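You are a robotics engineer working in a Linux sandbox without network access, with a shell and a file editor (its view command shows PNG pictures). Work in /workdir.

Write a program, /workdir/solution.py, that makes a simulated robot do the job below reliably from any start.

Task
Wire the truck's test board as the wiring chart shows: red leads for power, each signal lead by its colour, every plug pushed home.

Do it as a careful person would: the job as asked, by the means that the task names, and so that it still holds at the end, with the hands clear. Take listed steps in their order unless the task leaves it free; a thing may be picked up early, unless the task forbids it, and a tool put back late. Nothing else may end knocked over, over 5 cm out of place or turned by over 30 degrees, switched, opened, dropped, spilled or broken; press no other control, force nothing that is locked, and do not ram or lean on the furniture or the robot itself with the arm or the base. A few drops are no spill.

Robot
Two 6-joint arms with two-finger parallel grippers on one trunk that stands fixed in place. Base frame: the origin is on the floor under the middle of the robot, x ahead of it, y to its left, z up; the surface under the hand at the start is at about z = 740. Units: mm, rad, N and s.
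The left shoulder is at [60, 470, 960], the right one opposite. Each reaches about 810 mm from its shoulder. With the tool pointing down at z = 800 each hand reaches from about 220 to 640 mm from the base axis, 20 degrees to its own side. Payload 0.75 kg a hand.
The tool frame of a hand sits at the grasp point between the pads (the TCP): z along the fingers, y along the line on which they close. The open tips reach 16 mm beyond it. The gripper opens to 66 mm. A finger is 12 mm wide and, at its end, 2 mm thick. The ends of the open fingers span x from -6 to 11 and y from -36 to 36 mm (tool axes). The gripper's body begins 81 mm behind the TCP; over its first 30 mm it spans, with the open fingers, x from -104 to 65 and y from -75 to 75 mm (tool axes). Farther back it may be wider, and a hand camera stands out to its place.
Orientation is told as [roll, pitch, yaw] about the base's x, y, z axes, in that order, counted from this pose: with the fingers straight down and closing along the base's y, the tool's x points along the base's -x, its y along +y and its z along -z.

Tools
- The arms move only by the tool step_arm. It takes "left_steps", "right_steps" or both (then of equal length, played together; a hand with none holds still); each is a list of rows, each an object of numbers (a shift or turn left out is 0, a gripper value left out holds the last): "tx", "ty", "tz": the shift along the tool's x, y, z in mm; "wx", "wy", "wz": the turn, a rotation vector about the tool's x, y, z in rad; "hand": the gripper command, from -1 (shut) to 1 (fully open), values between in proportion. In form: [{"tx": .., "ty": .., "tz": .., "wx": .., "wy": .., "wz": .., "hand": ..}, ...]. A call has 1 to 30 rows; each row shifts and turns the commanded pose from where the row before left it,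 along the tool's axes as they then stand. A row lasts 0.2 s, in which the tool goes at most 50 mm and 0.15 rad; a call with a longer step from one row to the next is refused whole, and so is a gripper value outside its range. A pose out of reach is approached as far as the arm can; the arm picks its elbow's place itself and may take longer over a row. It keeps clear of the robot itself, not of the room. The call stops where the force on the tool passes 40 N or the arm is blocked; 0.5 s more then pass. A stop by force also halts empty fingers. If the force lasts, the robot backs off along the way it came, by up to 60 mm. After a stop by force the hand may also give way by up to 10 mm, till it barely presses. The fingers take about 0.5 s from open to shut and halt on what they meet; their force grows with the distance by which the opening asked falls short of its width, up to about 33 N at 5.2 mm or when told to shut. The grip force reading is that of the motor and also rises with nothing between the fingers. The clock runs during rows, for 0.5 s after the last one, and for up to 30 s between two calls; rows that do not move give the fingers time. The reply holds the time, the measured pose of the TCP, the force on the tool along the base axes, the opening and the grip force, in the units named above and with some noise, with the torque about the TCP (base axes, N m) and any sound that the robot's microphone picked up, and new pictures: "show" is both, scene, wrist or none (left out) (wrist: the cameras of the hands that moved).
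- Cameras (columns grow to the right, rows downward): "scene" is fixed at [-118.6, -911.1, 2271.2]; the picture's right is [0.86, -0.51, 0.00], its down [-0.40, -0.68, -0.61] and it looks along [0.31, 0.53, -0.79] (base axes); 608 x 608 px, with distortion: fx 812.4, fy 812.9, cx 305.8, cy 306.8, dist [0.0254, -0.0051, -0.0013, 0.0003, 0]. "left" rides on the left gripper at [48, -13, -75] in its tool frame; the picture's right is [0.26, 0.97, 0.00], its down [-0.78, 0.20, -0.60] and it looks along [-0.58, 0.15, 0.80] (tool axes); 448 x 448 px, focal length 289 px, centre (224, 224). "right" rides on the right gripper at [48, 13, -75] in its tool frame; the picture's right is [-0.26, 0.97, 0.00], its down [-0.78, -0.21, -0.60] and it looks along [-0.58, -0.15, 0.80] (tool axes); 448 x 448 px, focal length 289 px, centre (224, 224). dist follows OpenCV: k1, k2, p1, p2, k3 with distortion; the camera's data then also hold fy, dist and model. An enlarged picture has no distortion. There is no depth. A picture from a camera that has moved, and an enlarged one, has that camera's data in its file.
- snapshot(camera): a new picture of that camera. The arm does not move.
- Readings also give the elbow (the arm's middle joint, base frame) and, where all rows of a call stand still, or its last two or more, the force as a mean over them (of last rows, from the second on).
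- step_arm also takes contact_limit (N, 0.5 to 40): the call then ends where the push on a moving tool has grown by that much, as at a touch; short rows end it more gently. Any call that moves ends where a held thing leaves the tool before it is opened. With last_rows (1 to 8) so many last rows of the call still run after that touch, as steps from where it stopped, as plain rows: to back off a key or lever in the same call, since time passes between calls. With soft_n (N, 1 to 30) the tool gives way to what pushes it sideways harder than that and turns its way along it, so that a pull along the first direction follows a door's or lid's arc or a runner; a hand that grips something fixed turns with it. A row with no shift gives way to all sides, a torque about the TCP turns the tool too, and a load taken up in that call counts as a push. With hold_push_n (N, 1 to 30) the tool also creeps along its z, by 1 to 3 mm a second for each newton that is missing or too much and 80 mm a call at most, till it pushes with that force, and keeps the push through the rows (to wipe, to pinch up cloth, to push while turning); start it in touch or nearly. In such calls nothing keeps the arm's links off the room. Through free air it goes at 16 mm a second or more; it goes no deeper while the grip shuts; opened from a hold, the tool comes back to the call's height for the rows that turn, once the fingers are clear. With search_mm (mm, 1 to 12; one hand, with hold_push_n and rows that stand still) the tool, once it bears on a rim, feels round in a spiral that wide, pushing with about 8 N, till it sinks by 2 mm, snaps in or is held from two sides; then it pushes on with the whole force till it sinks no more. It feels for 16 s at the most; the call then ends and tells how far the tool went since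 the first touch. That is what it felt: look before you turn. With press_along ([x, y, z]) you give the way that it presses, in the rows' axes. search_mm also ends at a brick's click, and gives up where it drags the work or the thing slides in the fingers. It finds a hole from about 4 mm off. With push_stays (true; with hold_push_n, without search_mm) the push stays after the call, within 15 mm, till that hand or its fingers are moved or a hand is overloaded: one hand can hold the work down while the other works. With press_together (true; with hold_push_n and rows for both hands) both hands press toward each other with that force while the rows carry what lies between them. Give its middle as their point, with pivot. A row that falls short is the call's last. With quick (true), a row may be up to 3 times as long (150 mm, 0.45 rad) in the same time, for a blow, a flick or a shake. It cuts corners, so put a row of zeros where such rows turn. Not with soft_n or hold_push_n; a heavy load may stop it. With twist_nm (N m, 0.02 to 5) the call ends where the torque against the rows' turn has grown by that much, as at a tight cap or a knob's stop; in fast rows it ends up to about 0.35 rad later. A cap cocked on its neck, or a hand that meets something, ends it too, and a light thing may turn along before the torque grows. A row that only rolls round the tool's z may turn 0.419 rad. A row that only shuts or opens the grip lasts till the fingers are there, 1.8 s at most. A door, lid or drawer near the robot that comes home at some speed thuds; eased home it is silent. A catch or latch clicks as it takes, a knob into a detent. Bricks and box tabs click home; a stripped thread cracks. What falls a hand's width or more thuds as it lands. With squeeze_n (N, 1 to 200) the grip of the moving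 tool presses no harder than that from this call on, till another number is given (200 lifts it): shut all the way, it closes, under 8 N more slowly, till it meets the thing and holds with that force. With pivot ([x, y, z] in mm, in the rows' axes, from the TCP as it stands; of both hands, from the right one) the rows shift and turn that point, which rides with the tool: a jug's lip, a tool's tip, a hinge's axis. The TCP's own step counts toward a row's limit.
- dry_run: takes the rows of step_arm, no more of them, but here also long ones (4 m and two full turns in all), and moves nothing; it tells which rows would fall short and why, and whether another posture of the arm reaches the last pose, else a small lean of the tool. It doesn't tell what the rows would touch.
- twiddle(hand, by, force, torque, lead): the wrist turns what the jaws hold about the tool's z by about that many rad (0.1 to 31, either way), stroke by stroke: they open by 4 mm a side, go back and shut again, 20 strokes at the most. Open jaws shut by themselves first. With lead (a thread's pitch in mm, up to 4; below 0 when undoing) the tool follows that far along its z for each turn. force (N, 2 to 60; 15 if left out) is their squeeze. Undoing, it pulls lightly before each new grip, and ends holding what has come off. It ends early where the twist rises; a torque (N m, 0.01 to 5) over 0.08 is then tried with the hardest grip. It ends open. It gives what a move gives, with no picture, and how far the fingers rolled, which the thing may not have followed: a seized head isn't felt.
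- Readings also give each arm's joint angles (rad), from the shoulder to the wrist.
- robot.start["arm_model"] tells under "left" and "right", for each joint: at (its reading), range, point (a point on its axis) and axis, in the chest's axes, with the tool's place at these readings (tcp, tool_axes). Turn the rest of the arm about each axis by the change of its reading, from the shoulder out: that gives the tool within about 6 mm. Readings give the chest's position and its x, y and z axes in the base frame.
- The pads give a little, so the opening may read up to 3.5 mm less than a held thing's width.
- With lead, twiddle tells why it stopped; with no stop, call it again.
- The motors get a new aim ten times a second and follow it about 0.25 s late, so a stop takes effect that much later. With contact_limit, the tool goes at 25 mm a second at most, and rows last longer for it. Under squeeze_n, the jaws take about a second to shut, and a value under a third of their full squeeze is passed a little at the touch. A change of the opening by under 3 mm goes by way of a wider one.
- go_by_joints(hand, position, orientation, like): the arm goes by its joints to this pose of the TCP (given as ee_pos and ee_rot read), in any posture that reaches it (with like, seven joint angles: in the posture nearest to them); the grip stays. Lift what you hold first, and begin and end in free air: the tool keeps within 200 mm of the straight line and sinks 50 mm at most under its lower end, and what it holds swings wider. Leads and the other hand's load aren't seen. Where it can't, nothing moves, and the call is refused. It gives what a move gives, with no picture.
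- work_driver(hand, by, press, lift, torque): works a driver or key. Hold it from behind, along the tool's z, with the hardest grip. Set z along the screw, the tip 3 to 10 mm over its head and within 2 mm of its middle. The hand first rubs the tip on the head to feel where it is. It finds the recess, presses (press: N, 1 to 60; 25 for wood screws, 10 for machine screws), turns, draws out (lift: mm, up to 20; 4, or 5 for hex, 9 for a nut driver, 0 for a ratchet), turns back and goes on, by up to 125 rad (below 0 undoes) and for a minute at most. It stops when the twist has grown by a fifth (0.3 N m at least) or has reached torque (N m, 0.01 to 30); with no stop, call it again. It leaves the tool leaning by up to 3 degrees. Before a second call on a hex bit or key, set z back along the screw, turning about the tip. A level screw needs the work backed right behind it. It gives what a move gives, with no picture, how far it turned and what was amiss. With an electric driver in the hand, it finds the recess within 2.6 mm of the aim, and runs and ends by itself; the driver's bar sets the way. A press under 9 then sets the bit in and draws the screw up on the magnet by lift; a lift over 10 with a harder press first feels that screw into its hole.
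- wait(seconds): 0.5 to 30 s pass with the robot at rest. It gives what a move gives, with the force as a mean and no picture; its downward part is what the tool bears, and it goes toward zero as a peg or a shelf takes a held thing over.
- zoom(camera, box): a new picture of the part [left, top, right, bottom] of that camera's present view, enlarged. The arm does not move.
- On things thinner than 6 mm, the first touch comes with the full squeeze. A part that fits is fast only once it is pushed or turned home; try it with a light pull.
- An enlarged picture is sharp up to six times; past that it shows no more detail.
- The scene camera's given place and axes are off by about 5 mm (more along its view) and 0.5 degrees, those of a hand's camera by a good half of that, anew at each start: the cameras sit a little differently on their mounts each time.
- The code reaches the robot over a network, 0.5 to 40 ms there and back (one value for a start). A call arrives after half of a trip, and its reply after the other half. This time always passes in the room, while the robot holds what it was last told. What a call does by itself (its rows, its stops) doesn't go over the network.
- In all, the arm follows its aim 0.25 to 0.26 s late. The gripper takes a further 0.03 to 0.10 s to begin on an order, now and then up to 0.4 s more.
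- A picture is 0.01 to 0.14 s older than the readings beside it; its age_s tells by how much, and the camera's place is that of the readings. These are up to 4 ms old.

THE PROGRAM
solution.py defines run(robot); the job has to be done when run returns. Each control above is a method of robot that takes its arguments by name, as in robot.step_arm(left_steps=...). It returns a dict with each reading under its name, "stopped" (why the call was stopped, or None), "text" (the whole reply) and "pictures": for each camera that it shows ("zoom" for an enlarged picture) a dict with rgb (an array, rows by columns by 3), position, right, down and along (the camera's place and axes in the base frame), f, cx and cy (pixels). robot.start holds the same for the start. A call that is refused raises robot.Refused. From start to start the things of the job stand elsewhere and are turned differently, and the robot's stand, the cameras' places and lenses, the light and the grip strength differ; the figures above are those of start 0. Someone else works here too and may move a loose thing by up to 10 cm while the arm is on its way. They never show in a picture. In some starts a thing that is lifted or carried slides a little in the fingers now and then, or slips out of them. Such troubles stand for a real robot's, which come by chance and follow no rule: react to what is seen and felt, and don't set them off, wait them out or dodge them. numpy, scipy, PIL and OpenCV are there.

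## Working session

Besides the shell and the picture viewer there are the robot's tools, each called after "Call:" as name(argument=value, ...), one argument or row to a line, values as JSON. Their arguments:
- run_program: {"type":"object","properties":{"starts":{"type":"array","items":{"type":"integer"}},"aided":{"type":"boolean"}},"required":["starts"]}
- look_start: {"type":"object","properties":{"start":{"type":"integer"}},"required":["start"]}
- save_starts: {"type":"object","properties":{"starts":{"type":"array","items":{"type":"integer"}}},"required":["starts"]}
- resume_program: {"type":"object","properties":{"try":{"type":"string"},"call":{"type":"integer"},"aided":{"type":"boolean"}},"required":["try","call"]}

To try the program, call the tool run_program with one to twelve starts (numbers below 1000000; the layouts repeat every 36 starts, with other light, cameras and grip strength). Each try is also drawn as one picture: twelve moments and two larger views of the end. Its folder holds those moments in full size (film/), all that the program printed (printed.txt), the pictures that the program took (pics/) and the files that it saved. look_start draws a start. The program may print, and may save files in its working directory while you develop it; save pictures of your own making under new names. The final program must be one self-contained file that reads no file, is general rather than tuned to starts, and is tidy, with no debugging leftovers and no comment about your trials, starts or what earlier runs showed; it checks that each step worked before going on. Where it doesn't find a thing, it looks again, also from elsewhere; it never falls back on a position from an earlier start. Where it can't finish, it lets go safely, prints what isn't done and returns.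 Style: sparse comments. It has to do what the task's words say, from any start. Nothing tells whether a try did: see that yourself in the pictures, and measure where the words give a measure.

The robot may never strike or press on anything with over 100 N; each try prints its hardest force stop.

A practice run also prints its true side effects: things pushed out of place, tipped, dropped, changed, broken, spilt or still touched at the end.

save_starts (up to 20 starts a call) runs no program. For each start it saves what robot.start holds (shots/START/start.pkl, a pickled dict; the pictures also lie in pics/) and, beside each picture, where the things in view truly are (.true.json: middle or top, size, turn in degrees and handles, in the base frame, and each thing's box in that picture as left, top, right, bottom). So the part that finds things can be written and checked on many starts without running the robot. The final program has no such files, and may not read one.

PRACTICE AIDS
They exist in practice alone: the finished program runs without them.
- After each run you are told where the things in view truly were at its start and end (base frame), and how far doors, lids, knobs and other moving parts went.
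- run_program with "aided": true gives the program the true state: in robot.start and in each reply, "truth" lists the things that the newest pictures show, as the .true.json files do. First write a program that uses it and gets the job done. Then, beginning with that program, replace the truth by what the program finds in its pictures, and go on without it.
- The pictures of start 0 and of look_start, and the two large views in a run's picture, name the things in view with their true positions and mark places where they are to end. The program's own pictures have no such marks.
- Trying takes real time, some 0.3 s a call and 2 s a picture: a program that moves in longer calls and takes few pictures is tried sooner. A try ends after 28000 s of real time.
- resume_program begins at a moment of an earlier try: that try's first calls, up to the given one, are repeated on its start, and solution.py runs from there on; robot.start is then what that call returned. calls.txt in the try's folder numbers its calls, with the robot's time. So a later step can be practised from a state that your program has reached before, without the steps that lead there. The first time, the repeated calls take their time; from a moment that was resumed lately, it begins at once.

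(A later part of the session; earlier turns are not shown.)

```bash
cd /workdir; cat dev/p1_core.py dev/p1b_arm.py
```

```text
"""Wires the test board: finds each lead with the hand cameras, plugs in both ends and checks them.

All places are in the board's frame (mm): the origin is the middle of the row of sockets,
x goes into the board, y to the left and z up.
"""
import collections
import functools
import itertools

import cv2
import numpy as np
from scipy.ndimage import gaussian_filter1d, minimum_filter1d
from scipy.spatial import ConvexHull
from scipy.spatial.transform import Rotation

PITCH = 42.0
TABLE, TABLE_FRONT, TABLE_SIDE = -32.0, -330.0, 519.0
TOP = 22.0
HOUSINGS = [(0, 0, (190, 85, 30)), (1, 1, (88, 92, 102)), (2, 2, (175, 175, 168)), (3, 6, (28, 88, 55)),
            (7, 7, (115, 117, 125)), (8, 10, (35, 70, 150)), (11, 11, (100, 42, 130)), (12, 16, (42, 43, 46)),
            (17, 17, (52, 58, 75)), (18, 18, (112, 142, 152)), (19, 19, (150, 38, 40))]
POWER_SOCKETS = 10

SIZE = 448
FOCAL = 288.6
DOWN = np.diag([-1.0, 1.0, -1.0])
TIPS = np.array([3.3, 0.0, 16.0])
OPENING = 66.0
JOINTS = [0, 1, 3, 4, 5, 6]
STIFFNESS = np.array([75.0, 185.0, 150.0, 25.0, 100.0, 10.0])
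X, Y, Z = np.eye(3)


# ---------------------------------------------------------------- geometry

def turn(vector):
    return cv2.Rodrigues(np.asarray(vector, float))[0]


def turn_of(R):
    return Rotation.from_matrix(R).as_rotvec()


def pose(R, p):
    M = np.eye(4)
    M[:3, :3], M[:3, 3] = R, p
    return M


def inverse(M):
    return pose(M[:3, :3].T, -M[:3, :3].T @ M[:3, 3])


def apply(M, points):
    return np.asarray(points, float) @ M[:3, :3].T + M[:3, 3]


def nudge(M, step):
    """Shifts a pose by step[:3] and turns it about its own origin by step[3:]."""
    return pose(turn(step[3:]) @ M[:3, :3], M[:3, 3] + step[:3])


def gap(A, B):
    """The step that takes pose B to pose A."""
    return np.r_[A[:3, 3] - B[:3, 3], turn_of(A[:3, :3] @ B[:3, :3].T)]


def shifted(M, by):
    return pose(M[:3, :3], M[:3, 3] + by)


def axes(*columns):
    u, _, v = np.linalg.svd(np.array(columns, float).T)
    return u @ v


def unit(v):
    return v / np.maximum(np.linalg.norm(v, axis=-1, keepdims=True), 1e-9)


def wrap(angle):
    return (angle + np.pi) % (2 * np.pi) - np.pi


def heading_of(M):
    return np.arctan2(M[1, 0], M[0, 0])


def hand_at(point, yaw, lean):
    """The fingertips are at the point and point down, leaning by `lean` toward the heading `yaw`."""
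    R = turn(Z * yaw) @ turn(-Y * lean) @ DOWN
    return pose(R, point - R @ TIPS)


def socket_y(k):
    return (9.5 - k) * PITCH


def sample(image, uv):
    count = uv.size // 2
    grid = np.zeros((count // 1024 + 1, 1024, 2), np.float32)
    grid.reshape(-1, 2)[:count] = uv.reshape(-1, 2)
    values = cv2.remap(image, grid, None, cv2.INTER_LINEAR, borderValue=(np.nan,) * 3)
    return values.reshape((-1,) + image.shape[2:])[:count].reshape(uv.shape[:-1] + image.shape[2:])


class View:
    """A picture of a hand camera; `cam` is the camera's pose in the board's frame."""

    def __init__(self, picture, arm):
        self.rgb = np.asarray(picture['rgb'], np.float32)
        self.f = picture['f']
        self.centre = np.array([picture['cx'], picture['cy']]) - 0.5
        self.arm, self.width = arm, arm.width
        self.mount, self.cast, self.even = arm.mount, arm.cast, None
        self.cam = arm.tool() @ arm.mount
        self.free = self.finger_mask() == 0

    def project(self, points, cam=None):
        cam = self.cam if cam is None else cam
        local = (points - cam[:3, 3]) @ cam[:3, :3]
        return local[..., :2] / np.maximum(local[..., 2:], 1.0) * self.f + self.centre

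    def glimpse(self, image, points, steps, cam):
        """The image's values at the points, for each of several steps of the camera."""
        R = (Rotation.from_rotvec(steps[:, 3:]).as_matrix() @ cam[:3, :3]).astype(np.float32)
        local = (np.float32(points - cam[:3, 3]) - np.float32(steps[:, None, :3])) @ R
        return sample(image, local[..., :2] / np.maximum(local[..., 2:], 1) * self.f + self.centre)

    def frames(self, points, margin=0, cam=None):
        """Tells which points lie within the picture, widened by a margin."""
        return (np.abs(self.project(points, cam) - SIZE / 2) < SIZE / 2 + margin).all(-1)

    def rays(self, uv):
        xy = (np.asarray(uv, float) - self.centre) / self.f
        return np.concatenate([xy, np.ones_like(xy[..., :1])], -1) @ self.cam[:3, :3].T

    def on_level(self, uv, z):
        ray = self.rays(uv)
        return self.cam[:3, 3] + ray * (z - self.cam[2, 3]) / np.minimum(ray[..., 2:], -1e-3)

    def motion(self, points, cam=None):
        """Pixels moved per mm that the points move, as 2 x 3 matrices."""
        cam = self.cam if cam is None else cam
        local = (points - cam[:3, 3]) @ cam[:3, :3]
        depth = np.maximum(local[:, 2, None, None], 1.0)
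        return self.f / depth * (cam[:3, :2].T - local[:, :2, None] / depth * cam[:3, 2])

    def finger_mask(self, margin=0.5):
        mask = np.zeros((SIZE, SIZE), np.uint8)
        for side in (1, -1):
            for solid in FINGER:
                points = finger_points(solid, side, self.width)
                hull = cv2.convexHull(np.round(self.project(points, self.mount) * 8).astype(np.int32))
                cv2.fillConvexPoly(mask, hull, 1, shift=3)
        reach = 2 * int(margin * self.f / 90 + 1) + 1
        return cv2.dilate(mask, cv2.getStructuringElement(cv2.MORPH_ELLIPSE, (reach, reach)))

    def cover(self, points):
        """Leaves out of account what the hull of these points hides."""
        mask = np.zeros((SIZE, SIZE), np.uint8)
        cv2.fillConvexPoly(mask, cv2.convexHull(self.project(points).astype(np.int32)), 1)
        self.free = self.free & (mask == 0)

    def masked(self, image):
        image = image.astype(np.float32)
        image[~self.free] = np.nan
        return image

    def balanced(self):
        """The picture with the table's grey at about one."""
        if self.even is None:
            rgb = self.rgb / self.cast
            grey = rgb.mean(2)[::4, ::4]
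            self.even = rgb / np.float32(max(np.percentile(grey, 90), 60))
        return self.even

    def mixed(self, weights):
        return self.masked(self.balanced() @ np.float32(weights))


def strongest(response, offsets):
    """Place and height of each row's peak; the height is zero where there is none."""
    valid = np.isfinite(response).all(1)
    response = np.nan_to_num(response)
    peak = response.argmax(1)
    valid &= (peak > 0) & (peak < response.shape[1] - 1)
    peak = np.clip(peak, 1, response.shape[1] - 2)
    a, b, c = (response[np.arange(len(peak)), peak + k] for k in (-1, 0, 1))
    place = offsets[peak] + 0.5 * (offsets[1] - offsets[0]) * (a - c) / np.minimum(a - 2 * b + c, -1e-6)
    return place, np.where(valid, b, 0.0)


def robust_fit(J, r, noise, prior_mean, prior_info):
    """Solves J x = r with a Gaussian prior, disregarding outliers."""
    x = np.zeros(J.shape[1])
    for scale in (4.0, 3.0, 2.0, 1.5, 1.5):
        weight = 1 / (1 + ((J @ x - r) / (scale * noise)) ** 2) / noise ** 2
        info = J.T @ (J * weight[:, None])
        x = np.linalg.solve(info + prior_info, J.T @ (weight * r) + prior_info @ prior_mean)
    return x, info, np.abs(J @ x - r) / noise


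# ---------------------------------------------------------------- the fingers

# Blade and root of a finger: x from the tip's middle, depth from the gripping face, z.
FINGER = [np.array([[5, 0, 16], [-5, 0, 16], [5, 2, 16], [-5, 2, 16], [16.8, 5.4, -40], [16.5, 26.6, -40],
                    [-30, 7, -56], [-30, 33, -56]], float),
          np.array([[x, y, z] for y in (6, 40) for x, z in
                    ((17, -39), (23, -43), (28, -52), (28, -60), (-30, -56))], float)]


def finger_points(points, side, width):
    points = np.asarray(points, float)
    return np.stack([points[..., 0] + TIPS[0], side * (points[..., 1] + width / 2), points[..., 2]], -1)


def find_mount(view):
    """Finds the camera's true place on the gripper from the outlines of the open fingers."""
    outline = [((4.9, 2, 16), (11, 15.2, -14)), ((4.9, 0, 16), (-4.9, 0, 16)), ((-4.9, 0, 16), (-15.3, 2.9, -14))]
    points, along, inside = [], [], []
    for side in (1, -1):
        for ends in outline:
            a, b = finger_points(ends, side, view.width)
            for s in np.linspace(0.1, 0.9, 10):
                points.append(a + s * (b - a))
                along.append(unit(b - a))
                inside.append(finger_points((0, 4, -5), side, view.width))
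    points, along, inside = np.array(points), np.array(along), np.array(inside)
    bright = np.minimum(view.rgb.max(2), 130)
    mount = nominal = view.arm.nominal_mount
    zoom = view.f / FOCAL
    for reach in (28, 16, 8, 4, 3):
        uv, motion = view.project(points, mount), view.motion(points, mount)
        normal = unit(np.einsum('nij,nj->ni', motion, along))[:, ::-1] * [1, -1]
        normal *= np.sign(((uv - view.project(inside, mount)) * normal).sum(1))[:, None]
        offsets = np.arange(-reach * zoom, reach * zoom, 0.25)
        profile = sample(bright, uv[:, None] + normal[:, None] * offsets[:, None])
        place, height = strongest(gaussian_filter1d(profile, 4, order=1, mode='nearest'), offsets)
        seen = height > 2
        J = -np.einsum('ni,nij->nj', normal, motion)[seen]
        step, _, misfit = robust_fit(J, place[seen], reach * zoom / 10, nominal[:3, 3] - mount[:3, 3], np.eye(3) / 9)
        mount = shifted(mount, step)
    return mount, np.sum(misfit < 2.5) / len(points)


# ---------------------------------------------------------------- the board

def board_edges():
    """Short pieces of the edges of labels and holes: middle, half length as a vector, bright side."""
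    pieces = []

    def outline(middle, u, v, sign):
        for across, along in ((u, v), (-u, v), (v, u), (-v, u)):
            count = max(2, round(np.linalg.norm(along) / (3.5 if sign < 0 else 2)))
            for s in (np.arange(count) + 0.5) / count * 2 - 1:
                pieces.append((middle + across + s * along, 0.8 * along / count, sign * unit(across)))

    for first, last, colour in HOUSINGS:
        if min(colour) < 150:
            middle = (socket_y(first) + socket_y(last)) / 2
            outline(np.array([15.27, middle, 22.25]), 7.15 * X, (16.58 + (last - first) * PITCH / 2) * Y, -1)
        for k in range(first, last + 1):
            hole = socket_y(k) * Y
            if min(colour) < 150:
                outline(hole + 15.15 * Z, 4.06 * Z, 16.58 * Y, -1)
            if k < POWER_SOCKETS:
                outline(hole, 3.21 * Z, 6.56 * Y, 1)
            else:
                for angle in np.arange(6) * np.pi / 3:
                    out = np.cos(angle) * Z + np.sin(angle) * Y
                    pieces.append((hole + 2.12 * out, 0.4 * np.cross(X, out), out))
    return [np.array(column) for column in zip(*pieces)]


def board_colours():
    points, colours = [], []
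    for first, last, colour in HOUSINGS:
        for y in np.arange(socket_y(last) - 14, socket_y(first) + 15, 7.0):
            for z in (-11, -5, 5, 15):
                points.append((0, y, z))
                colours.append((150, 150, 150) if z > 11 else colour)
            for x in (2, 12, 19, 27):
                points.append((x, y, TOP))
                colours.append((185, 185, 185) if 8 < x < 22 else colour)
            points += [(1, y, -25), (-12, y, TABLE)]
            colours += [(115, 92, 58), (140, 140, 136)]
    return np.array(points, float), np.array(colours, np.float32)


EDGE_AT, EDGE_HALF, EDGE_BRIGHT = board_edges()
EDGE_UPRIGHT, EDGE_OF_HOLE = np.abs(EDGE_BRIGHT[:, 1]) > 0.6, EDGE_AT[:, 2] < 8
PAINT_AT, PAINT = board_colours()


def best_of(score, cov, first, brood):
    """Random search for the best step within a Gaussian spread; returns the step and its score."""
    root, rng = np.linalg.cholesky(cov), np.random.default_rng(0)
    tries = rng.normal(size=(first, len(cov))) * rng.uniform(0.7, 1.8, (first, 1))
    tries[0] = 0
    values = np.zeros(0)
    for k in range(9):
        fresh = tries[len(values):]
        scores = np.concatenate([score(part @ root.T) for part in np.array_split(fresh, len(fresh) // 500 + 1)])
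        values = np.r_[values, scores - 0.003 * (fresh ** 2).sum(1)]
        order = np.argsort(-values)[:12]
        spread = 0.35 * 0.7 ** k * rng.uniform(0.2, 1.5, (12 * brood, 1))
        children = np.repeat(tries[order], brood, 0) + spread * rng.normal(size=(12 * brood, len(cov)))
        tries, values = np.vstack([tries[order], children]), values[order]
    return root @ tries[0], values[0]


def match_colours(view, cov, doubt):
    """Rough camera pose from the row of coloured housings."""
    scale = view.f / np.linalg.norm(view.cam[[0, 2], 3])
    image = view.masked(cv2.GaussianBlur(view.rgb, (0, 0), 2.5 * scale))
    near = view.frames(PAINT_AT, 2 * doubt * scale)
    points, paint = PAINT_AT[near], PAINT[near]

    def score(steps):
        seen = view.glimpse(image, points, steps, view.cam)
        valid = np.isfinite(seen[..., 0]).astype(np.float32)
        seen = np.nan_to_num(seen)
        count = valid.sum(1)[:, None] + 1e-3
        mean_seen, mean_paint = np.ones(len(points), np.float32) @ seen / count, valid @ paint / count
        flat = seen.reshape(len(steps), -1)
        both = flat @ paint.ravel() - (count * mean_seen * mean_paint).sum(1)
        own = np.einsum('ij,ij->i', flat, flat) - (count * mean_seen ** 2).sum(1)
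        model = valid @ (paint ** 2).sum(1) - (count * mean_paint ** 2).sum(1)
        return both / np.sqrt(np.abs(own * model) + 1) * (count / (count + 25))[:, 0]

    step, likeness = best_of(score, cov, *((20000, 50) if doubt > 50 else (int(60 * doubt), 5)))
    return nudge(view.cam, step) if likeness > 0.4 else view.cam


def edges_in(view, cam, margin):
    """The pieces of edge that can be made out, a step of 1 mm across each as seen, and its length in pixels."""
    rays = EDGE_AT - cam[:3, 3]
    across = unit(np.cross(rays, EDGE_HALF))
    slant = (across * EDGE_BRIGHT).sum(1)
    scale = view.f / np.maximum(rays @ cam[:3, 2], 1.0)
    chosen = view.frames(EDGE_AT, margin, cam) & (np.abs(slant) * scale > np.where(EDGE_OF_HOLE, 1.5, 0.5))
    return np.flatnonzero(chosen), (across * np.sign(slant)[:, None])[chosen], scale[chosen]


def search_edges(view, start, cov, doubt):
    """Rough camera pose from the edges: those found count for a pose, those in sight but missing against it."""
    pieces, across, scale = edges_in(view, start, min(doubt * view.f / start[2, 3], 150))
    if len(pieces) < 6:
        return start, 0.0
    grey = view.masked(cv2.GaussianBlur(view.rgb.mean(2), (0, 0), max(0.2 * np.median(scale), 0.5)))
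    step = across * np.maximum(0.45, 0.9 / scale)[:, None]
    points = np.vstack([EDGE_AT[pieces] + step, EDGE_AT[pieces] - step])
    weight = (1 + EDGE_UPRIGHT[pieces] + 0.5 * EDGE_OF_HOLE[pieces]).astype(np.float32)
    weight /= 10 + np.sum(weight * np.isfinite(sample(grey, view.project(EDGE_AT[pieces], start))))
< truncated lines 356-390 >
... 1:
        return None
    return cam, info


def match_board(view, cov):
    middle = np.median(EDGE_AT[view.frames(EDGE_AT)], axis=0) - view.cam[:3, 3]
    across = np.cross(np.eye(3), unit(middle))
    moves = np.hstack([across, np.cross(middle, across)])
    doubt = np.sqrt(np.trace(moves @ cov @ moves.T))
    view.doubt = doubt  #D
    if doubt < 4.5 or np.linalg.norm(middle) < 200:
        return fit_edges(view, search_edges(view, view.cam, cov, doubt)[0], cov)
    narrowed = np.linalg.inv(np.linalg.inv(cov) + moves.T @ moves / 2.5 ** 2)
    return fit_edges(view, search_edges(view, match_colours(view, cov, doubt), narrowed, 4.0)[0], cov)


def shows_hole(view, cam, socket):
    pieces, place, _, _ = edge_misses(view, cam, 0.6)
    own = EDGE_OF_HOLE[pieces] & (np.abs(EDGE_AT[pieces, 1] - socket_y(socket)) < 10)
    found = own & (np.abs(place) < 0.35)
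    return found.sum() >= max(0.65 * own.sum(), 4) and (found & EDGE_UPRIGHT[pieces]).any()


class Calibration:
    """Kalman filter for the board's place (x, y, z, yaw) and the joints' reading errors of both arms."""

    def __init__(self):
        self.state = np.r_[500.0, 0.0, 740.0 - TABLE, 0.0, np.zeros(12)]
        joints = [0.012, 0.015, 0.02, 0.05, 0.05, 0.05]
        self.cov = np.diag(np.r_[60.0, 50.0, 3.0, 0.08, joints, joints] ** 2)

    def board(self):
        return pose(turn(Z * self.state[3]), self.state[:3])

    def drift(self, part, travel):
        """Play and sag change with every move."""
        play = np.array([0.001, 0.001, 0.0015, 0.005, 0.004, 0.005])
        change = play ** 2 * (np.minimum(np.abs(travel) / 0.02, 1) ** 2 * 0.3 + 5 * np.abs(travel))
        self.cov[part, part] += np.diag(change + 1e-8)

    def sensitivity(self, view):
        arm, into = view.arm, inverse(self.board())[:3, :3]
        M, J = arm.forward(arm.q + self.state[arm.part])
        J[:3] += np.cross(J[3:].T, M[:3, :3] @ arm.mount[:3, 3]).T
        H = np.zeros((6, len(self.state)))
        H[:3, arm.part], H[3:, arm.part] = into @ J[:3], into @ J[3:]
        H[:3, :3] = -into
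        H[:, 3] = -np.r_[np.cross(Z, view.cam[:3, 3]), Z]
        return H

    def sight(self, view, socket=None):
        """Places the view by the board in it and learns from that; tells whether the board (and socket) was found."""
        if view.frames(EDGE_AT).sum() < 12:
            return False
        H = self.sensitivity(view)
        floor = np.diag(np.r_[[0.1] * 3, [0.0007] * 3] ** 2)
        for doubt in (0.0, 0.025, 0.06):
            spread = self.cov.copy()
            spread[view.arm.part, view.arm.part] += np.diag(doubt * np.array([0.2, 0.2, 0.3, 1, 1, 1])) ** 2
            cov = H @ spread @ H.T + floor
            match = match_board(view, cov)
            if match and (socket is None or shows_hole(view, match[0], socket)):
                break
        else:
            note('  sight failed', view.f // 1, getattr(view, 'share', ''), 'nohole' if match else '')  #D
            return False
        cam, info = match
        view.prior = view.cam, cov  #D
        note('  sight', view.f // 1, doubt, '%.1f' % view.doubt, view.share, 'chi %.1f' % np.sqrt(gap(cam, view.cam) @ np.linalg.solve(cov, gap(cam, view.cam))))  #D
        self.cov = spread
        weight = np.linalg.inv(cov)
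        before = self.state.copy()
        for _ in range(3):
            miss = gap(cam, view.cam) + H @ (self.state - before)
            self.state = before + self.cov @ H.T @ weight @ miss
            view.cam = view.arm.tool() @ view.arm.mount
        known = weight - weight @ np.linalg.inv(weight + info / 3) @ weight
        self.cov = self.cov - self.cov @ H.T @ known @ H @ self.cov
        view.cam = cam
        return True


# ---------------------------------------------------------------- the arms

class Trail:
    """Learns how far each joint trails its aim: by a slowly changing sag, and by friction against its way."""

    def __init__(self):
        friction = np.array([2, 11, 6, 10, 3, 7]) * 1e-3
        self.noise = np.array([1.2, 1.5, 1.8, 4, 3, 3]) * 1e-3
        self.state = np.c_[np.zeros(6), friction]
        self.cov = np.array([np.diag([2 * n, 1.5 * n]) ** 2 for n in self.noise])

    def lead(self, way):
        return self.state[:, 0] + way * self.state[:, 1]

    def wander(self, travel):
        self.cov[:, 0, 0] += self.noise ** 2 * min(0.1 + 6 * travel, 4)

    def learn(self, lag, way):
        for j in np.flatnonzero(way):
            h = np.array([1, way[j]])
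            gain = self.cov[j] @ h / (h @ self.cov[j] @ h + self.noise[j] ** 2)
            self.state[j] += gain * np.clip(lag[j] - h @ self.state[j], -5 * self.noise[j], 5 * self.noise[j])
            self.cov[j] -= np.outer(gain, h @ self.cov[j])


class Arm:
    def __init__(self, robot, name, calibration):
        self.robot, self.name, self.calibration = robot, name, calibration
        self.side = s = 1 if name == 'left' else -1
        self.part = slice(4, 10) if name == 'left' else slice(10, 16)
        model = robot.start['arm_model'][name]
        points, self.q = np.array(model['point']), np.array(model['at'])[JOINTS]
        self.shoulder = points[1] + np.round(robot.start['chest position'])
        links = np.diff([points[1], points[3], points[5], model['tcp']], axis=0)
        self.upper, self.fore, self.hand = np.linalg.norm(links, axis=1)
        self.crank = np.arccos(links[0, 2] / self.upper) - self.q[1]
        self.nominal_mount = pose(axes((0.2561 * s, 0.9666, 0), (-0.7756, 0.2055 * s, -0.5968),
                                       (-0.5769, 0.1529 * s, 0.8024)), (48.3, -12.8 * s, -74.6))
        self.mount, self.cast, self.bias = self.nominal_mount, np.ones(3, np.float32), np.zeros(3)
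        self.take(robot.start)
        self.aim, self.lag, self.way, self.trail, self.heard = self.q, np.zeros(6), np.zeros(6), Trail(), ''

    def forward(self, q):
        """The tool's pose in the base frame and its Jacobian."""
        up = -self.side * Z
        base = turn(up * q[0])
        elbow = self.shoulder + self.upper * base @ turn(Y * (q[1] + self.crank)) @ Z
        forearm = base @ turn(Y * (q[1] + q[2])) @ turn(up * q[3])
        wrist = elbow + self.fore * forearm[:, 2]
        R = forearm @ turn(Y * q[4]) @ turn(up * q[5])
        tcp = wrist + self.hand * R[:, 2]
        hinges = np.array([up, base[:, 1], base[:, 1], forearm @ up, forearm[:, 1], R @ up])
        levers = tcp - np.array([self.shoulder, self.shoulder, elbow, wrist, wrist, wrist])
        return pose(R, tcp), np.vstack([np.cross(hinges, levers).T, hinges.T])

    def joints_for(self, target):
        """The joint readings at which the tool truly stands at `target`, or as near as the arm stretches."""
        M = self.calibration.board() @ target
        x, y, z = M[:3, 3] - self.hand * M[:3, 2] - self.shoulder
        a, b = self.upper, self.fore
        bend = np.arccos(np.clip((x * x + y * y + z * z - a * a - b * b) / (2 * a * b), -1, 1))
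        tilt = np.arctan2(np.hypot(x, y), z) - np.arctan2(b * np.sin(bend), a + b * np.cos(bend))
        heading = np.arctan2(y, x)
        W = (turn(Z * heading) @ turn(Y * (tilt + bend))).T @ M[:3, :3]
        q = np.array([heading, tilt - self.crank, bend + self.crank, np.arctan2(W[1, 2], W[0, 2]),
                      np.arccos(np.clip(W[2, 2], -1, 1)), np.arctan2(W[2, 1], -W[2, 0])])
        q[[0, 3, 5]] *= -self.side
        return q - self.calibration.state[self.part]

    def strain(self, target):
        """Zero where the arm is at ease; it grows toward full stretch, a straight wrist and the joints' ends."""
        q = self.joints_for(target)
        level = np.array([q[1], -q[2], abs(q[3]), -q[4], q[4], abs(q[5])])
        easy, limit = np.array([[1.0, -0.75, 1.4, -0.55, 1.9, 2.4], [1.17, -0.42, 2.6, -0.12, 2.12, 2.95]])
        excess = np.maximum((level - easy) / (limit - easy), 0)
        return 6 * np.sum(excess ** 2) if excess.max() < 1 else np.inf

    def turns_freely(self, start, end):
        """Tells whether the wrist gets from one pose to the other without going the long way round."""
        return abs(self.joints_for(end)[5] - self.joints_for(start)[5]) < 3.3

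    def tool(self):
        """The true pose of the tool in the board's frame."""
        return inverse(self.calibration.board()) @ self.forward(self.q + self.calibration.state[self.part])[0]

    def set_reading(self, M, q):
        here, J = self.forward(q)
        weight = np.r_[[0.012] * 3, [2.5] * 3]
        A = J * weight[:, None]
        q = q + np.linalg.solve(A.T @ A + np.eye(6) * 0.5, A.T @ (gap(M, here) * weight))
        self.calibration.drift(self.part, q - self.q)
        self.q = q

    def take(self, reply):
        def get(key):
            return np.array(reply[f'{self.name}_{key}'], float)

        self.set_reading(pose(Rotation.from_euler('xyz', get('ee_rot')).as_matrix() @ DOWN, get('ee_pos')),
                         get('joint angles')[JOINTS])
        self.width, self.force = float(get('grip_width')), get('contact_force')

    def leg(self, start, end, speed, ease):
        """Joint angles, one set a row, that carry the tool along a straight line while the wrist turns evenly."""
        a, b = self.forward(start)[0], self.forward(end)[0]
        count = int(max(np.linalg.norm(gap(a, b)[:3]) / 20, np.abs(end - start).max() / 0.1)) + 1
        qs, poses, bend = [start], [a], np.zeros(6)
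        for s in np.arange(1, count) / count:
            q = start + s * (end - start)
            for _ in range(2):
                M, J = self.forward(q + bend)
                A, miss = J[:3, :3], a[:3, 3] + s * (b - a)[:3, 3] - M[:3, 3]
                bend[:3] += np.linalg.solve(A.T @ A + 400 * np.eye(3), A.T @ miss)
            qs.append(q + bend)
            poses.append(M)
        qs, poses = np.array(qs + [end]), poses + [b]
        steps = np.array([gap(there, here) for here, there in zip(poses, poses[1:])])
        time = np.cumsum(np.max([np.linalg.norm(steps[:, :3], axis=1) / speed, np.linalg.norm(steps[:, 3:], axis=1)
                                 / 0.125, np.abs(np.diff(qs, axis=0)).max(1) / 0.25], 0) + 1e-6)
        rows = np.cumsum([0.6] + [1] * max(int(np.ceil(time[-1] - 0.6 - sum(ease))), 0) + ease)
        return np.array([np.interp(rows / rows[-1] * time[-1], np.r_[0, time], column) for column in qs.T]).T

    def play(self, aims, opening=None, rest=0, **options):
        """Commands one set of joint angles a row; tells whether all rows ran."""
        rows, here = [], self.forward(self.aim)[0]
        for aim in aims:
            there = self.forward(aim)[0]
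            step = gap(there, here)
            parts = int(max(np.linalg.norm(step[:3]) / 49.5, np.linalg.norm(step[3:]) / 0.148)) + 1
            for k in range(parts):
                R = turn(step[3:] * k / parts) @ here[:3, :3]
                values = np.r_[R.T @ step[:3], R.T @ step[3:]] / parts
                rows.append(dict(zip(('tx', 'ty', 'tz', 'wx', 'wy', 'wz'), values.tolist())))
            self.aim, here = aim, there
        rows += [{'tx': 0.0} for _ in range(rest)]
        if opening is not None:
            rows = rows or [{}]
            rows[len(rows) // 2]['hand'] = 2 * min(opening, OPENING) / OPENING - 1
        for first in range(0, len(rows), 30):
            reply = self.robot.step_arm(**{f'{self.name}_steps': rows[first:first + 30]}, **options)
            self.take(reply)
            self.heard += str(reply.get('heard', ''))
            if reply['stopped'] or any('out of reach' in key for key in reply):
                note('STOP', self.name, reply['stopped'], [k for k in reply if 'reach' in k], self.q, self.force)  #D
                self.aim = self.q
                return False
        return True

    def go(self, *targets, speed=44.0, exact=False, again=False, **options):
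        """Moves through poses or joint angles, leading each joint by what it will trail.

        An exact move eases out and teaches the arm its lag; made again, it allows for the very lag it had before.
        """
        qs, before = [self.q], self.q
        ease = [step / speed for step in (22, 11, 5, 3.5, 3, 2) if step < speed] if exact else [0.5, 0.2]
        for k, target in enumerate(targets):
            end = target if target.ndim == 1 else self.joints_for(target)
            qs.extend(self.leg(qs[-1], end, speed, ease if k == len(targets) - 1 else []))
        extra = (self.lag - self.trail.lead(self.way)) * again
        anchor, self.way, aims = qs[0].copy(), np.zeros(6), []
        for q in qs[1:]:
            moves = np.abs(q - anchor) > 6e-4
            self.way[moves], anchor[moves] = np.sign(q - anchor)[moves], q[moves]
            aims.append(q + self.trail.lead(self.way) + extra)
        done = self.play(aims, **options)
        self.moves.append((exact and done, before, qs[-1], self.aim, self.q, self.way.copy(), self.trail.state.copy()))  #D
        self.trail.wander(np.abs(self.q - before).max())
        if done and exact:
            self.lag = self.aim - self.q
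            self.trail.learn(self.lag, self.way)
        return done

    def press(self, target, point, force):
        """Goes on from an exact move and aims past the target, so that the soft joints give this force at a point."""
        q = self.joints_for(target)
        M, J = self.forward(q)
        force = self.calibration.board()[:3, :3] @ force
        torques = J.T @ np.r_[force, np.cross(M[:3, :3] @ point, force)] / 1000
        aim = q + self.lag + torques / STIFFNESS
        return self.play([(self.aim + aim) / 2, aim])

    def touch_down(self, target):
        """Goes on from an exact move toward a target till the fingertips meet something."""
        start, end = self.aim, self.joints_for(target) + self.lag
        self.play(np.linspace(start, end, 13)[1:], contact_limit=4.0)
        self.relax()

    def relax(self):
        """Takes the push off the joints."""
        return self.play([self.q + self.trail.lead(0)])

    def grip(self, opening):
        return self.play([], opening)

    def look(self, box=None):
        if box is None:
            picture = self.robot.snapshot(camera=self.name)['pictures'][self.name]
        else:
            picture = self.robot.zoom(camera=self.name, box=box)['pictures']['zoom']
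        cam = pose(axes(picture['right'], picture['down'], picture['along']), picture['position'])
        self.set_reading(cam @ inverse(self.nominal_mount), self.q)
        return View(picture, self)

    def look_at(self, point, size):
        """An enlarged picture, `size` pixels of the whole view wide, around a point."""
        local = apply(inverse(self.tool() @ self.mount), point)
        size = int(np.clip(size, SIZE // 6 + 1, SIZE))
        corner = np.clip(local[:2] / max(local[2], 1.0) * FOCAL + SIZE / 2 - size / 2, 0, SIZE - size)
        left, top = (int(v) for v in corner)
        return self.look([left, top, left + size, top + size])
```

```bash
cd /workdir; cat dev/p2_plugs.py
```

```text
# ---------------------------------------------------------------- plugs

def ring(x, radius, count=12):
    angles = np.arange(count) * 2 * np.pi / count
    return np.c_[np.full(count, x), radius * np.cos(angles), radius * np.sin(angles)]


def block(back, front, y, z, bevel=0.4):
    corners = [(back, y - bevel, z - bevel), (back + bevel, y, z - bevel), (back + bevel, y - bevel, z),
               (front, y - bevel, z - bevel), (front - bevel, y, z - bevel), (front - bevel, y - bevel, z)]
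    return np.array([(a, b * s, c * t) for a, b, c in corners for s in (1, -1) for t in (1, -1)])


class Shape:
    """A plug in its own frame: the origin is the middle of the body and x points into the socket."""

    def __init__(self, body, nose, sleeve_radius, width, grips):
        self.shoulder, self.tip = body[:, 0].max(), nose[:, 0].max()
        self.tail, self.rest = -self.shoulder - 9, body[:, 2].max()
        sleeve = np.vstack([ring(-self.shoulder, sleeve_radius), ring(self.tail, sleeve_radius)])
        self.solids, self.width, self.grips = [body, nose, sleeve], width, grips

    def fills(self, opening):
        """Tells whether the shut fingers read as they do with the plug squarely between them."""
        return self.grips[0] < opening < self.grips[1]


POWER = Shape(block(-10, 10, 7.87, 4.27), block(8, 18, 5.9, 2.8), 3.1, 16.0, (13.9, 15.7))
SIGNAL = Shape(np.vstack([ring(-11, 5.1, 6), ring(-10.1, 6, 6), ring(10.1, 6, 6), ring(11, 5.1, 6)]),
               np.vstack([ring(11, 1.8), ring(23.3, 1.8), ring(24.5, 1.25), ring(25, 0.4)]), 2.7, 10.4, (8.4, 11.3))

# For each colour: where it lies in the plane of hues, and the mix of channels in which it stands out.
HUES = {'yellow': (0.24, 0.71), 'red': (0.70, 0.37), 'orange': (0.48, 0.53), 'green': (-0.57, 0.06),
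        'blue': (-0.25, -0.62), 'purple': (0.33, -0.41)}
DARK = (-0.33, -0.34, -0.33)
MIXES = {'yellow': (0, 1, -1), 'orange': (0.6, 0.2, -0.8), 'green': (-1.5, 2, -0.5), 'blue': (-0.7, -0.3, 1),
         'purple': (0.8, -1.8, 1), 'black': DARK}


def shape_of(colour):
    return POWER if colour == 'yellow' else SIGNAL


def plug_outline(view, shape, M, spacing):
    """Points on a plug's outline (in its own frame), their outward normals in the picture and their parts."""
    flats = [view.project(apply(M, solid)) for solid in shape.solids]
    hulls = [cv2.convexHull(uv.astype(np.float32), returnPoints=False)[:, 0] for uv in flats]
    sides = [unit(uv[np.roll(hull, -1)] - uv[hull])[:, ::-1] * [1, -1] for uv, hull in zip(flats, hulls)]
    from_behind = apply(inverse(M), view.cam[:3, 3])[0] < -shape.shoulder
    points, normals, parts = [], [], []
    for k, (solid, uv, hull) in enumerate(zip(shape.solids, flats, hulls)):
        ends = np.roll(hull, -1)
        reach = np.r_[0, np.cumsum(np.linalg.norm(uv[ends] - uv[hull], axis=1))]
        along = np.arange(spacing / 2, reach[-1], spacing)
        edge = np.searchsorted(reach, along) - 1
        share = ((along - reach[edge]) / np.diff(reach)[edge])[:, None]
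        at = solid[hull[edge]] * (1 - share) + solid[ends[edge]] * share
        here = view.project(apply(M, at))
        keep = (at[:, 0] > shape.tail + 0.1) & (apply(M, at)[:, 0] < -0.5)
        for other in range(3):
            if other != k and not (k == 2 and from_behind):
                outside = np.einsum('nij,ij->ni', here[:, None] - flats[other][hulls[other]], sides[other])
                keep &= outside.max(1) > 0.3 * spacing
        if k == 2:
            keep &= at[:, 0] < -shape.shoulder - 0.1
        if k != 1 or shape is POWER:
            points.append(at[keep])
            normals.append(sides[k][edge[keep]])
            parts.append(np.full(keep.sum(), k))
    return np.vstack(points), np.vstack(normals), np.concatenate(parts)


def fit_plug(view, colour, start, spread, reaches=(3.0, 2.0, 1.2, 0.7, 0.5), expected=None):
    """Fits a plug to its outline. `spread` is the doubt about `expected`, along and about its own axes.

    Returns the pose and the share of the outline in sight that fits.
    """
    shape, M = shape_of(colour), start
    expected = start if expected is None else expected
    frame = np.kron(np.eye(2), expected[:3, :3])
    prior = frame @ np.diag(1 / np.array(spread, float) ** 2) @ frame.T
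    images = view.mixed(MIXES[colour]), view.mixed(DARK)
    scale = view.f / max(apply(inverse(view.cam), M[:3, 3])[2], 30.0)
    blur = max(0.8, 0.15 * scale)
    share = 0.0
    for reach in reaches:
        points, normals, parts = plug_outline(view, shape, M, max(0.8 * scale, 1.5))
        if len(points) < 8:
            return M, 0.0
        points = apply(M, points)
        offsets = np.arange(-reach * scale - 2 * blur, reach * scale + 2 * blur, blur / 2)
        spots = view.project(points)[:, None] + normals[:, None] * offsets[:, None]
        profile = np.where(parts[:, None] == 2, sample(images[1], spots), sample(images[0], spots))
        response = -gaussian_filter1d(profile, 2, order=1, mode='nearest') * 5
        middle = np.isfinite(response[:, len(offsets) // 2])
        place, height = strongest(np.nan_to_num(response) * np.exp(-0.5 * (offsets / offsets[0]) ** 2), offsets)
        seen = middle & (height > 0.07)
        pull = np.einsum('ni,nij->nj', normals, view.motion(points))
        J = np.hstack([pull, np.cross(points - M[:3, 3], pull)])[seen]
        noise = np.hypot(0.3 * reach * scale, 0.3)
        step, _, misfit = robust_fit(J, place[seen], noise, gap(expected, M), prior)
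        M = nudge(M, step)
        share = np.sum(misfit < 1.5) / (middle.sum() + 5)
    return M, share


def colour_maps(even):
    """How much each pixel of a white-balanced picture is of each lead's colour, from 0 to 1."""
    r, g, b = np.moveaxis(even, -1, 0)
    top = np.maximum(even.max(-1), 0.25)
    u, v = (r - g) / top, ((r + g) / 2 - b) / top
    strength, hue = np.hypot(u, v), np.arctan2(v, u)
    maps = {}
    for name, (hue_u, hue_v) in HUES.items():
        width = 0.2 if name in ('yellow', 'orange', 'red') else 0.4
        near = np.clip(2 - 2 * np.abs(wrap(hue - np.arctan2(hue_v, hue_u))) / width / 1.2, 0, 1)
        maps[name] = near * np.clip((strength / np.hypot(hue_u, hue_v) - 0.35) / 0.3, 0, 1)
    maps['black'] = np.clip((0.55 - top) / 0.15, 0, 1) * np.clip((0.4 - strength) / 0.15, 0, 1)
    return maps


def patch(xs, ys, step):
    return np.array([(x, y, 0) for x in np.arange(xs[0], xs[1] + 0.1, step) for y in np.arange(ys[0], ys[1] + 0.1, step)])


class Chart:
    """Pictures laid flat on a level, at one point a millimetre, and their colour maps."""

    def __init__(self, middle, half, level):
        xs, ys = (np.arange(m - h, m + h) for m, h in zip(middle, half))
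        self.grid = np.stack(np.meshgrid(xs, ys, [level], indexing='ij'), -1)[:, :, 0]
        self.even, self.eyes = np.full((2,) + self.grid.shape, np.nan, np.float32)

    def enter(self, *views):
        """Takes over what the views show near their middle, and farther out where nothing is charted."""
        for view in views:
            even = sample(view.masked(view.balanced()), view.project(self.grid))
            central = np.abs(self.grid[..., 1] - view.cam[1, 3]) < 210
            new = np.isfinite(even[..., 0]) & (central | np.isnan(self.even[..., 0]))
            self.even[new], self.eyes[new] = even[new], view.cam[:3, 3]
        self.seen = np.isfinite(self.even[..., 0])
        self.maps = colour_maps(np.nan_to_num(self.even, nan=1.0))
        return self

    def erase(self, low, high):
        self.even[(self.grid[..., 1] > low) & (self.grid[..., 1] < high)] = np.nan

    def at(self, image, points):
        return sample(image, (points[..., :2] - self.grid[0, 0, :2])[..., ::-1])

    def share(self, colour, points):
        return np.nan_to_num(self.at(self.maps[colour], points))

    def taken(self, points):
        """How much of anything lies on the table at the points."""
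        return np.max([self.share(colour, points) for colour in self.maps], 0) * on_table(points, 3)

    def near(self, points, radius):
        """Marks what lies within a radius of any of the points."""
        mask = np.zeros(self.seen.shape, np.uint8)
        for row, column in (points - self.grid[0, 0, :2]).astype(int).tolist():
            cv2.circle(mask, (column, row), radius, 1, -1)
        return mask > 0

    def room(self, mask, points):
        """The least distance from each set of points to what the mask marks."""
        distance = cv2.distanceTransform(np.uint8(~mask), cv2.DIST_L2, 3)
        return np.nan_to_num(self.at(distance, points), nan=0.0).min(-1)

    def charted(self, points):
        """Where points above the chart's level appear on it."""
        eyes = self.at(self.eyes, points)
        shift = (points - eyes) * (self.grid[0, 0, 2] - points[:, 2:]) / (points - eyes)[:, 2:]
        return (points + np.nan_to_num(shift))[:, :2]


def on_table(points, margin):
    x, y = points[..., 0], points[..., 1]
    return (x < -8) & (x > TABLE_FRONT + margin) & (np.abs(y) < TABLE_SIDE - margin)


def cable_of(colour):
    return 'red' if colour == 'yellow' else colour


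def find_plugs(chart, colour, least):
    """The plugs of a colour that lie on the table, as (score, pose), the best first. A clear one scores 1.5."""
    shape = shape_of(colour)
    own, dark = chart.maps[colour], chart.maps['black']
    cable = cv2.dilate(chart.maps[cable_of(colour)], np.ones((3, 3)))
    spots = np.argwhere((cv2.blur(own, (9, 9)) > 0.5) & on_table(chart.grid, 12 if colour == 'black' else 0))
    if not len(spots):
        return []
    spots = spots[np.unique(spots // 2, axis=0, return_index=True)[1]]
    side, front, back = (6.5, 16, -9) if shape is POWER else (4, 10, -10)
    body = [(x, y * side) for x in np.linspace(back, min(front, 9), 7) for y in (-1, -0.4, 0.4, 1)]
    body += [(x, y) for x in np.arange(12, front + 1, 4) for y in (-4, 0, 4)]
    around = [(x, y * (side + 6)) for x in (-10, -5, 0, 5, 10) for y in (-1, 1)]
    around += [(x, y * side) for x in (back - 7, front + 7) for y in (-1.3, 1.3)]
    parts = [(own, body, 1.0), (own, around, -0.6), (dark, [(x, 0) for x in (-14, -16, -18)], 0.25),
             (cable, [(x, 0) for x in (-25, -28, -31, -34)], 0.3), (own, [(x, 0) for x in (27, 30, 33)], -0.1)]
    headings = np.arange(36) * np.pi / 18
    turns = np.array([turn(Z * heading)[:2, :2] for heading in headings])
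    places, scores = chart.grid[tuple(spots.T)], 0
    for image, points, weight in parts:
        points = places[:, None, None, :2] + np.einsum('hij,nj->hni', turns, np.array(points, float))
        scores = scores + weight * np.nan_to_num(chart.at(image, points)).mean(2)
    scores[places[:, :1] - 26 * np.cos(headings) > -8] = 0
    best, found = scores.max(1), []
    while best.max() > least + 0.15 * (colour == 'black'):
        k = best.argmax()
        M = pose(turn(Z * headings[scores[k].argmax()]), places[k])
        found.append((best[k], M))
        along, across, _ = apply(inverse(M), places).T
        best[(along > back - 17) & (along < front + 8) & (np.abs(across) < side + 5)] = 0
    return found


# ---------------------------------------------------------------- cables

LEAD = 308.0
STRIDE = 4.0


def cable_end(chart, plug):
    """Where a plug's cable leaves it and its heading there, as they appear on the chart."""
    near, far = chart.charted(apply(plug.pose, np.array([0, -10])[:, None] * X + plug.shape.tail * X))
    return np.r_[near, np.arctan2(*(far - near)[::-1])]


def resampled(path, count):
    reach = np.r_[0, np.cumsum(np.linalg.norm(np.diff(path, axis=0), axis=1))]
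    return np.array([np.interp(np.linspace(0, reach[-1], count), reach, column) for column in path.T]).T


def follow_cable(chart, miss, start, ends):
    """The best smooth runs, as long as a lead, from one cable end to each of the others, as (cost, path).

    The run to its own end is the one that may stop anywhere.
    """
    bends = np.array([-0.34, -0.22, -0.12, -0.05, 0, 0.05, 0.12, 0.22, 0.34])
    paths, heading, curve, cost = start[None, None, :2], start[2:], np.zeros(1), np.zeros(1)
    best = [(np.inf, None)] * len(ends)
    for length in np.arange(STRIDE, LEAD * 1.25, STRIDE):
        stiffness = 0.25 if length < 10 else 1.0
        cost = (cost[:, None] + stiffness * (10 * bends ** 2 + 25 * (bends - curve[:, None]) ** 2)).ravel()
        curve, heading = np.tile(bends, len(paths)), (heading[:, None] + bends).ravel()
        place = np.repeat(paths[:, -1], len(bends), 0) + STRIDE * np.c_[np.cos(heading), np.sin(heading)]
        cost += np.nan_to_num(chart.at(miss, place), nan=2.0)
        order = np.argsort(cost)[:4000]
        order = order[cost[order] < cost[order[0]] + 30]
        cells = np.c_[place[order] // 2, heading[order] // 0.16] @ [1e7, 1e3, 1]
        order = order[np.sort(np.unique(cells, return_index=True)[1])[:900]]
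        paths = np.hstack([paths[order // len(bends)], place[order, None]])
        heading, curve, cost = heading[order], curve[order], cost[order]
        for k, end in enumerate(ends if length > LEAD * 0.75 else ()):
            total = cost * LEAD / length + ((length - LEAD) / 12) ** 2
            if (end != start).any():
                total += ((paths[:, -1] - end[:2]) ** 2).sum(1) / 9 + (wrap(heading - end[2] - np.pi) / 0.4) ** 2
            if total.min() < best[k][0]:
                best[k] = total.min(), paths[total.argmin()]
    return best


def cable_misses(chart, colour):
    """For each point of the chart, how much speaks against a cable of this colour running through it."""
    own = np.minimum(cv2.GaussianBlur(chart.maps[colour], (0, 0), 1.0) / (0.8 if colour == 'red' else 0.6), 1)
    covered = np.max([image for name, image in chart.maps.items() if name != colour], 0)
    covered = np.maximum(cv2.dilate(covered, np.ones((3, 3))), ~chart.seen)
    return np.minimum(3.5 * (1 - own), 3.5 - 2.2 * covered).astype(np.float32)


def pairings(costs, left, single=40.0):
    """The cheapest way to pair up the numbers in `left`: its cost and its pairs."""
    @functools.cache
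    def best(rest):
        if not rest:
            return 0.0, ()
        first, rest = rest[0], rest[1:]
        options = [(best(rest)[0] + single, best(rest)[1])]
        for k, other in enumerate(rest):
            cost, pairs = best(rest[:k] + rest[k + 1:])
            options.append((cost + costs[first, other], pairs + ((first, other),)))
        return min(options)

    return best(tuple(left))


class Plug:
    def __init__(self, colour, pose):
        self.colour, self.shape, self.pose = colour, shape_of(colour), pose
        self.mate = self.socket = None
        self.score = self.clutter = 0


class Lead:
    """A lead as charted. `path` runs a millimetre a step from its first plug, which is the plugged one if any."""

    def __init__(self, plugs, cost, path):
        if plugs[-1].socket is not None and len(plugs) == 2:
            plugs, path = plugs[::-1], path[::-1]
        self.plugs, self.cost, self.colour, self.shape = plugs, cost, plugs[0].colour, plugs[0].shape
        self.loose = [plug for plug in plugs if plug.socket is None]
        self.socket, self.riders = plugs[0].socket, set()
        self.path = gaussian_filter1d(resampled(path, int(LEAD) + 1), 2, axis=0, mode='nearest')
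        self.line, self.along = self.path, unit(np.gradient(self.path, axis=0))
        self.colours = [cable_of(self.colour)] * len(self.path)
        xs = np.arange(self.shape.tail, self.shape.shoulder + 4)
        for plug in self.loose:
            self.line = np.vstack([self.line, apply(plug.pose, xs[:, None] * X)[:, :2]])
            self.colours += [self.colour if x > -self.shape.shoulder else 'black' for x in xs]
        self.marks = np.vstack([self.path[::10]] + [plug.pose[:2, 3] for plug in self.loose])

    def unbroken(self, chart, k, near):
        """How even the cable looks around a point, along the stretch that `near` marks."""
        steps = np.flatnonzero(near[:len(self.path)] & (np.abs(np.arange(len(self.path)) - k) < 12))
        along = self.along[steps, None]
        points = self.path[steps, None] + along[..., ::-1] * [1, -1] * np.array([-0.7, 0, 0.7])[:, None]
        change = chart.at(chart.even, points + 0.8 * along) - chart.at(chart.even, points - 0.8 * along)
        return -np.log(np.nansum(change ** 2) + 0.01)

    def lies_on(self, chart, other):
        """Above zero if this lead lies on the other where they cross, below zero if it lies under it."""
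        apart = np.linalg.norm(self.line[:, None] - other.line, axis=2)
        nearest, votes = apart.min(1), 0.0
        for i in np.flatnonzero((nearest < 0.8) & (nearest == minimum_filter1d(nearest, 25))):
            j = apart[i].argmin()
            if self.colours[i] != other.colours[j]:
                spot = self.line[max(i - 1, 0):i + 2]
                votes += np.mean(chart.share(self.colours[i], spot) - chart.share(other.colours[j], spot))
            else:
                votes += np.tanh(self.unbroken(chart, i, nearest < 3) - other.unbroken(chart, j, apart.min(0) < 3))
        return votes


def find_leads(chart, plugs):
    """Joins plugs of one colour into leads, by the run of the cables and by what was known before."""
    miss, ends = cable_misses(chart, cable_of(plugs[0].colour)), np.array([cable_end(chart, plug) for plug in plugs])
    runs = [follow_cable(chart, miss, end, ends) for end in ends]
    traced = np.array([[cost for cost, _ in row] for row in runs])
    costs = np.minimum(traced, 90)
    costs = 0.7 * np.minimum(costs, costs.T) + 0.3 * np.maximum(costs, costs.T)
    for (i, a), (j, b) in itertools.permutations(enumerate(plugs), 2):
        along, across, _ = apply(inverse(a.pose), b.pose[:3, 3])
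        loose = (a.socket is None) + (b.socket is None)
        abreast = loose == 2 and abs(along) < 8 and 34 < abs(across) < 50 and a.pose[:3, 0] @ b.pose[:3, 0] > 0.96
        costs[i, j] -= 25 * (a.mate is b or a.shape is SIGNAL) + 10 * abreast
        costs[i, j] += 100 * (not loose or np.hypot(along, across) > LEAD + 50)
    leads, single = [], set(range(len(plugs)))
    for i, j in pairings(costs, range(len(plugs)))[1]:
        i, j = (i, j) if traced[i, j] < traced[j, i] else (j, i)
        plugs[i].mate, plugs[j].mate = plugs[j], plugs[i]
        leads.append(Lead([plugs[i], plugs[j]], *runs[i][j]))
        single -= {i, j}
    return leads + [Lead([plugs[i]], *runs[i][i]) for i in single]
```

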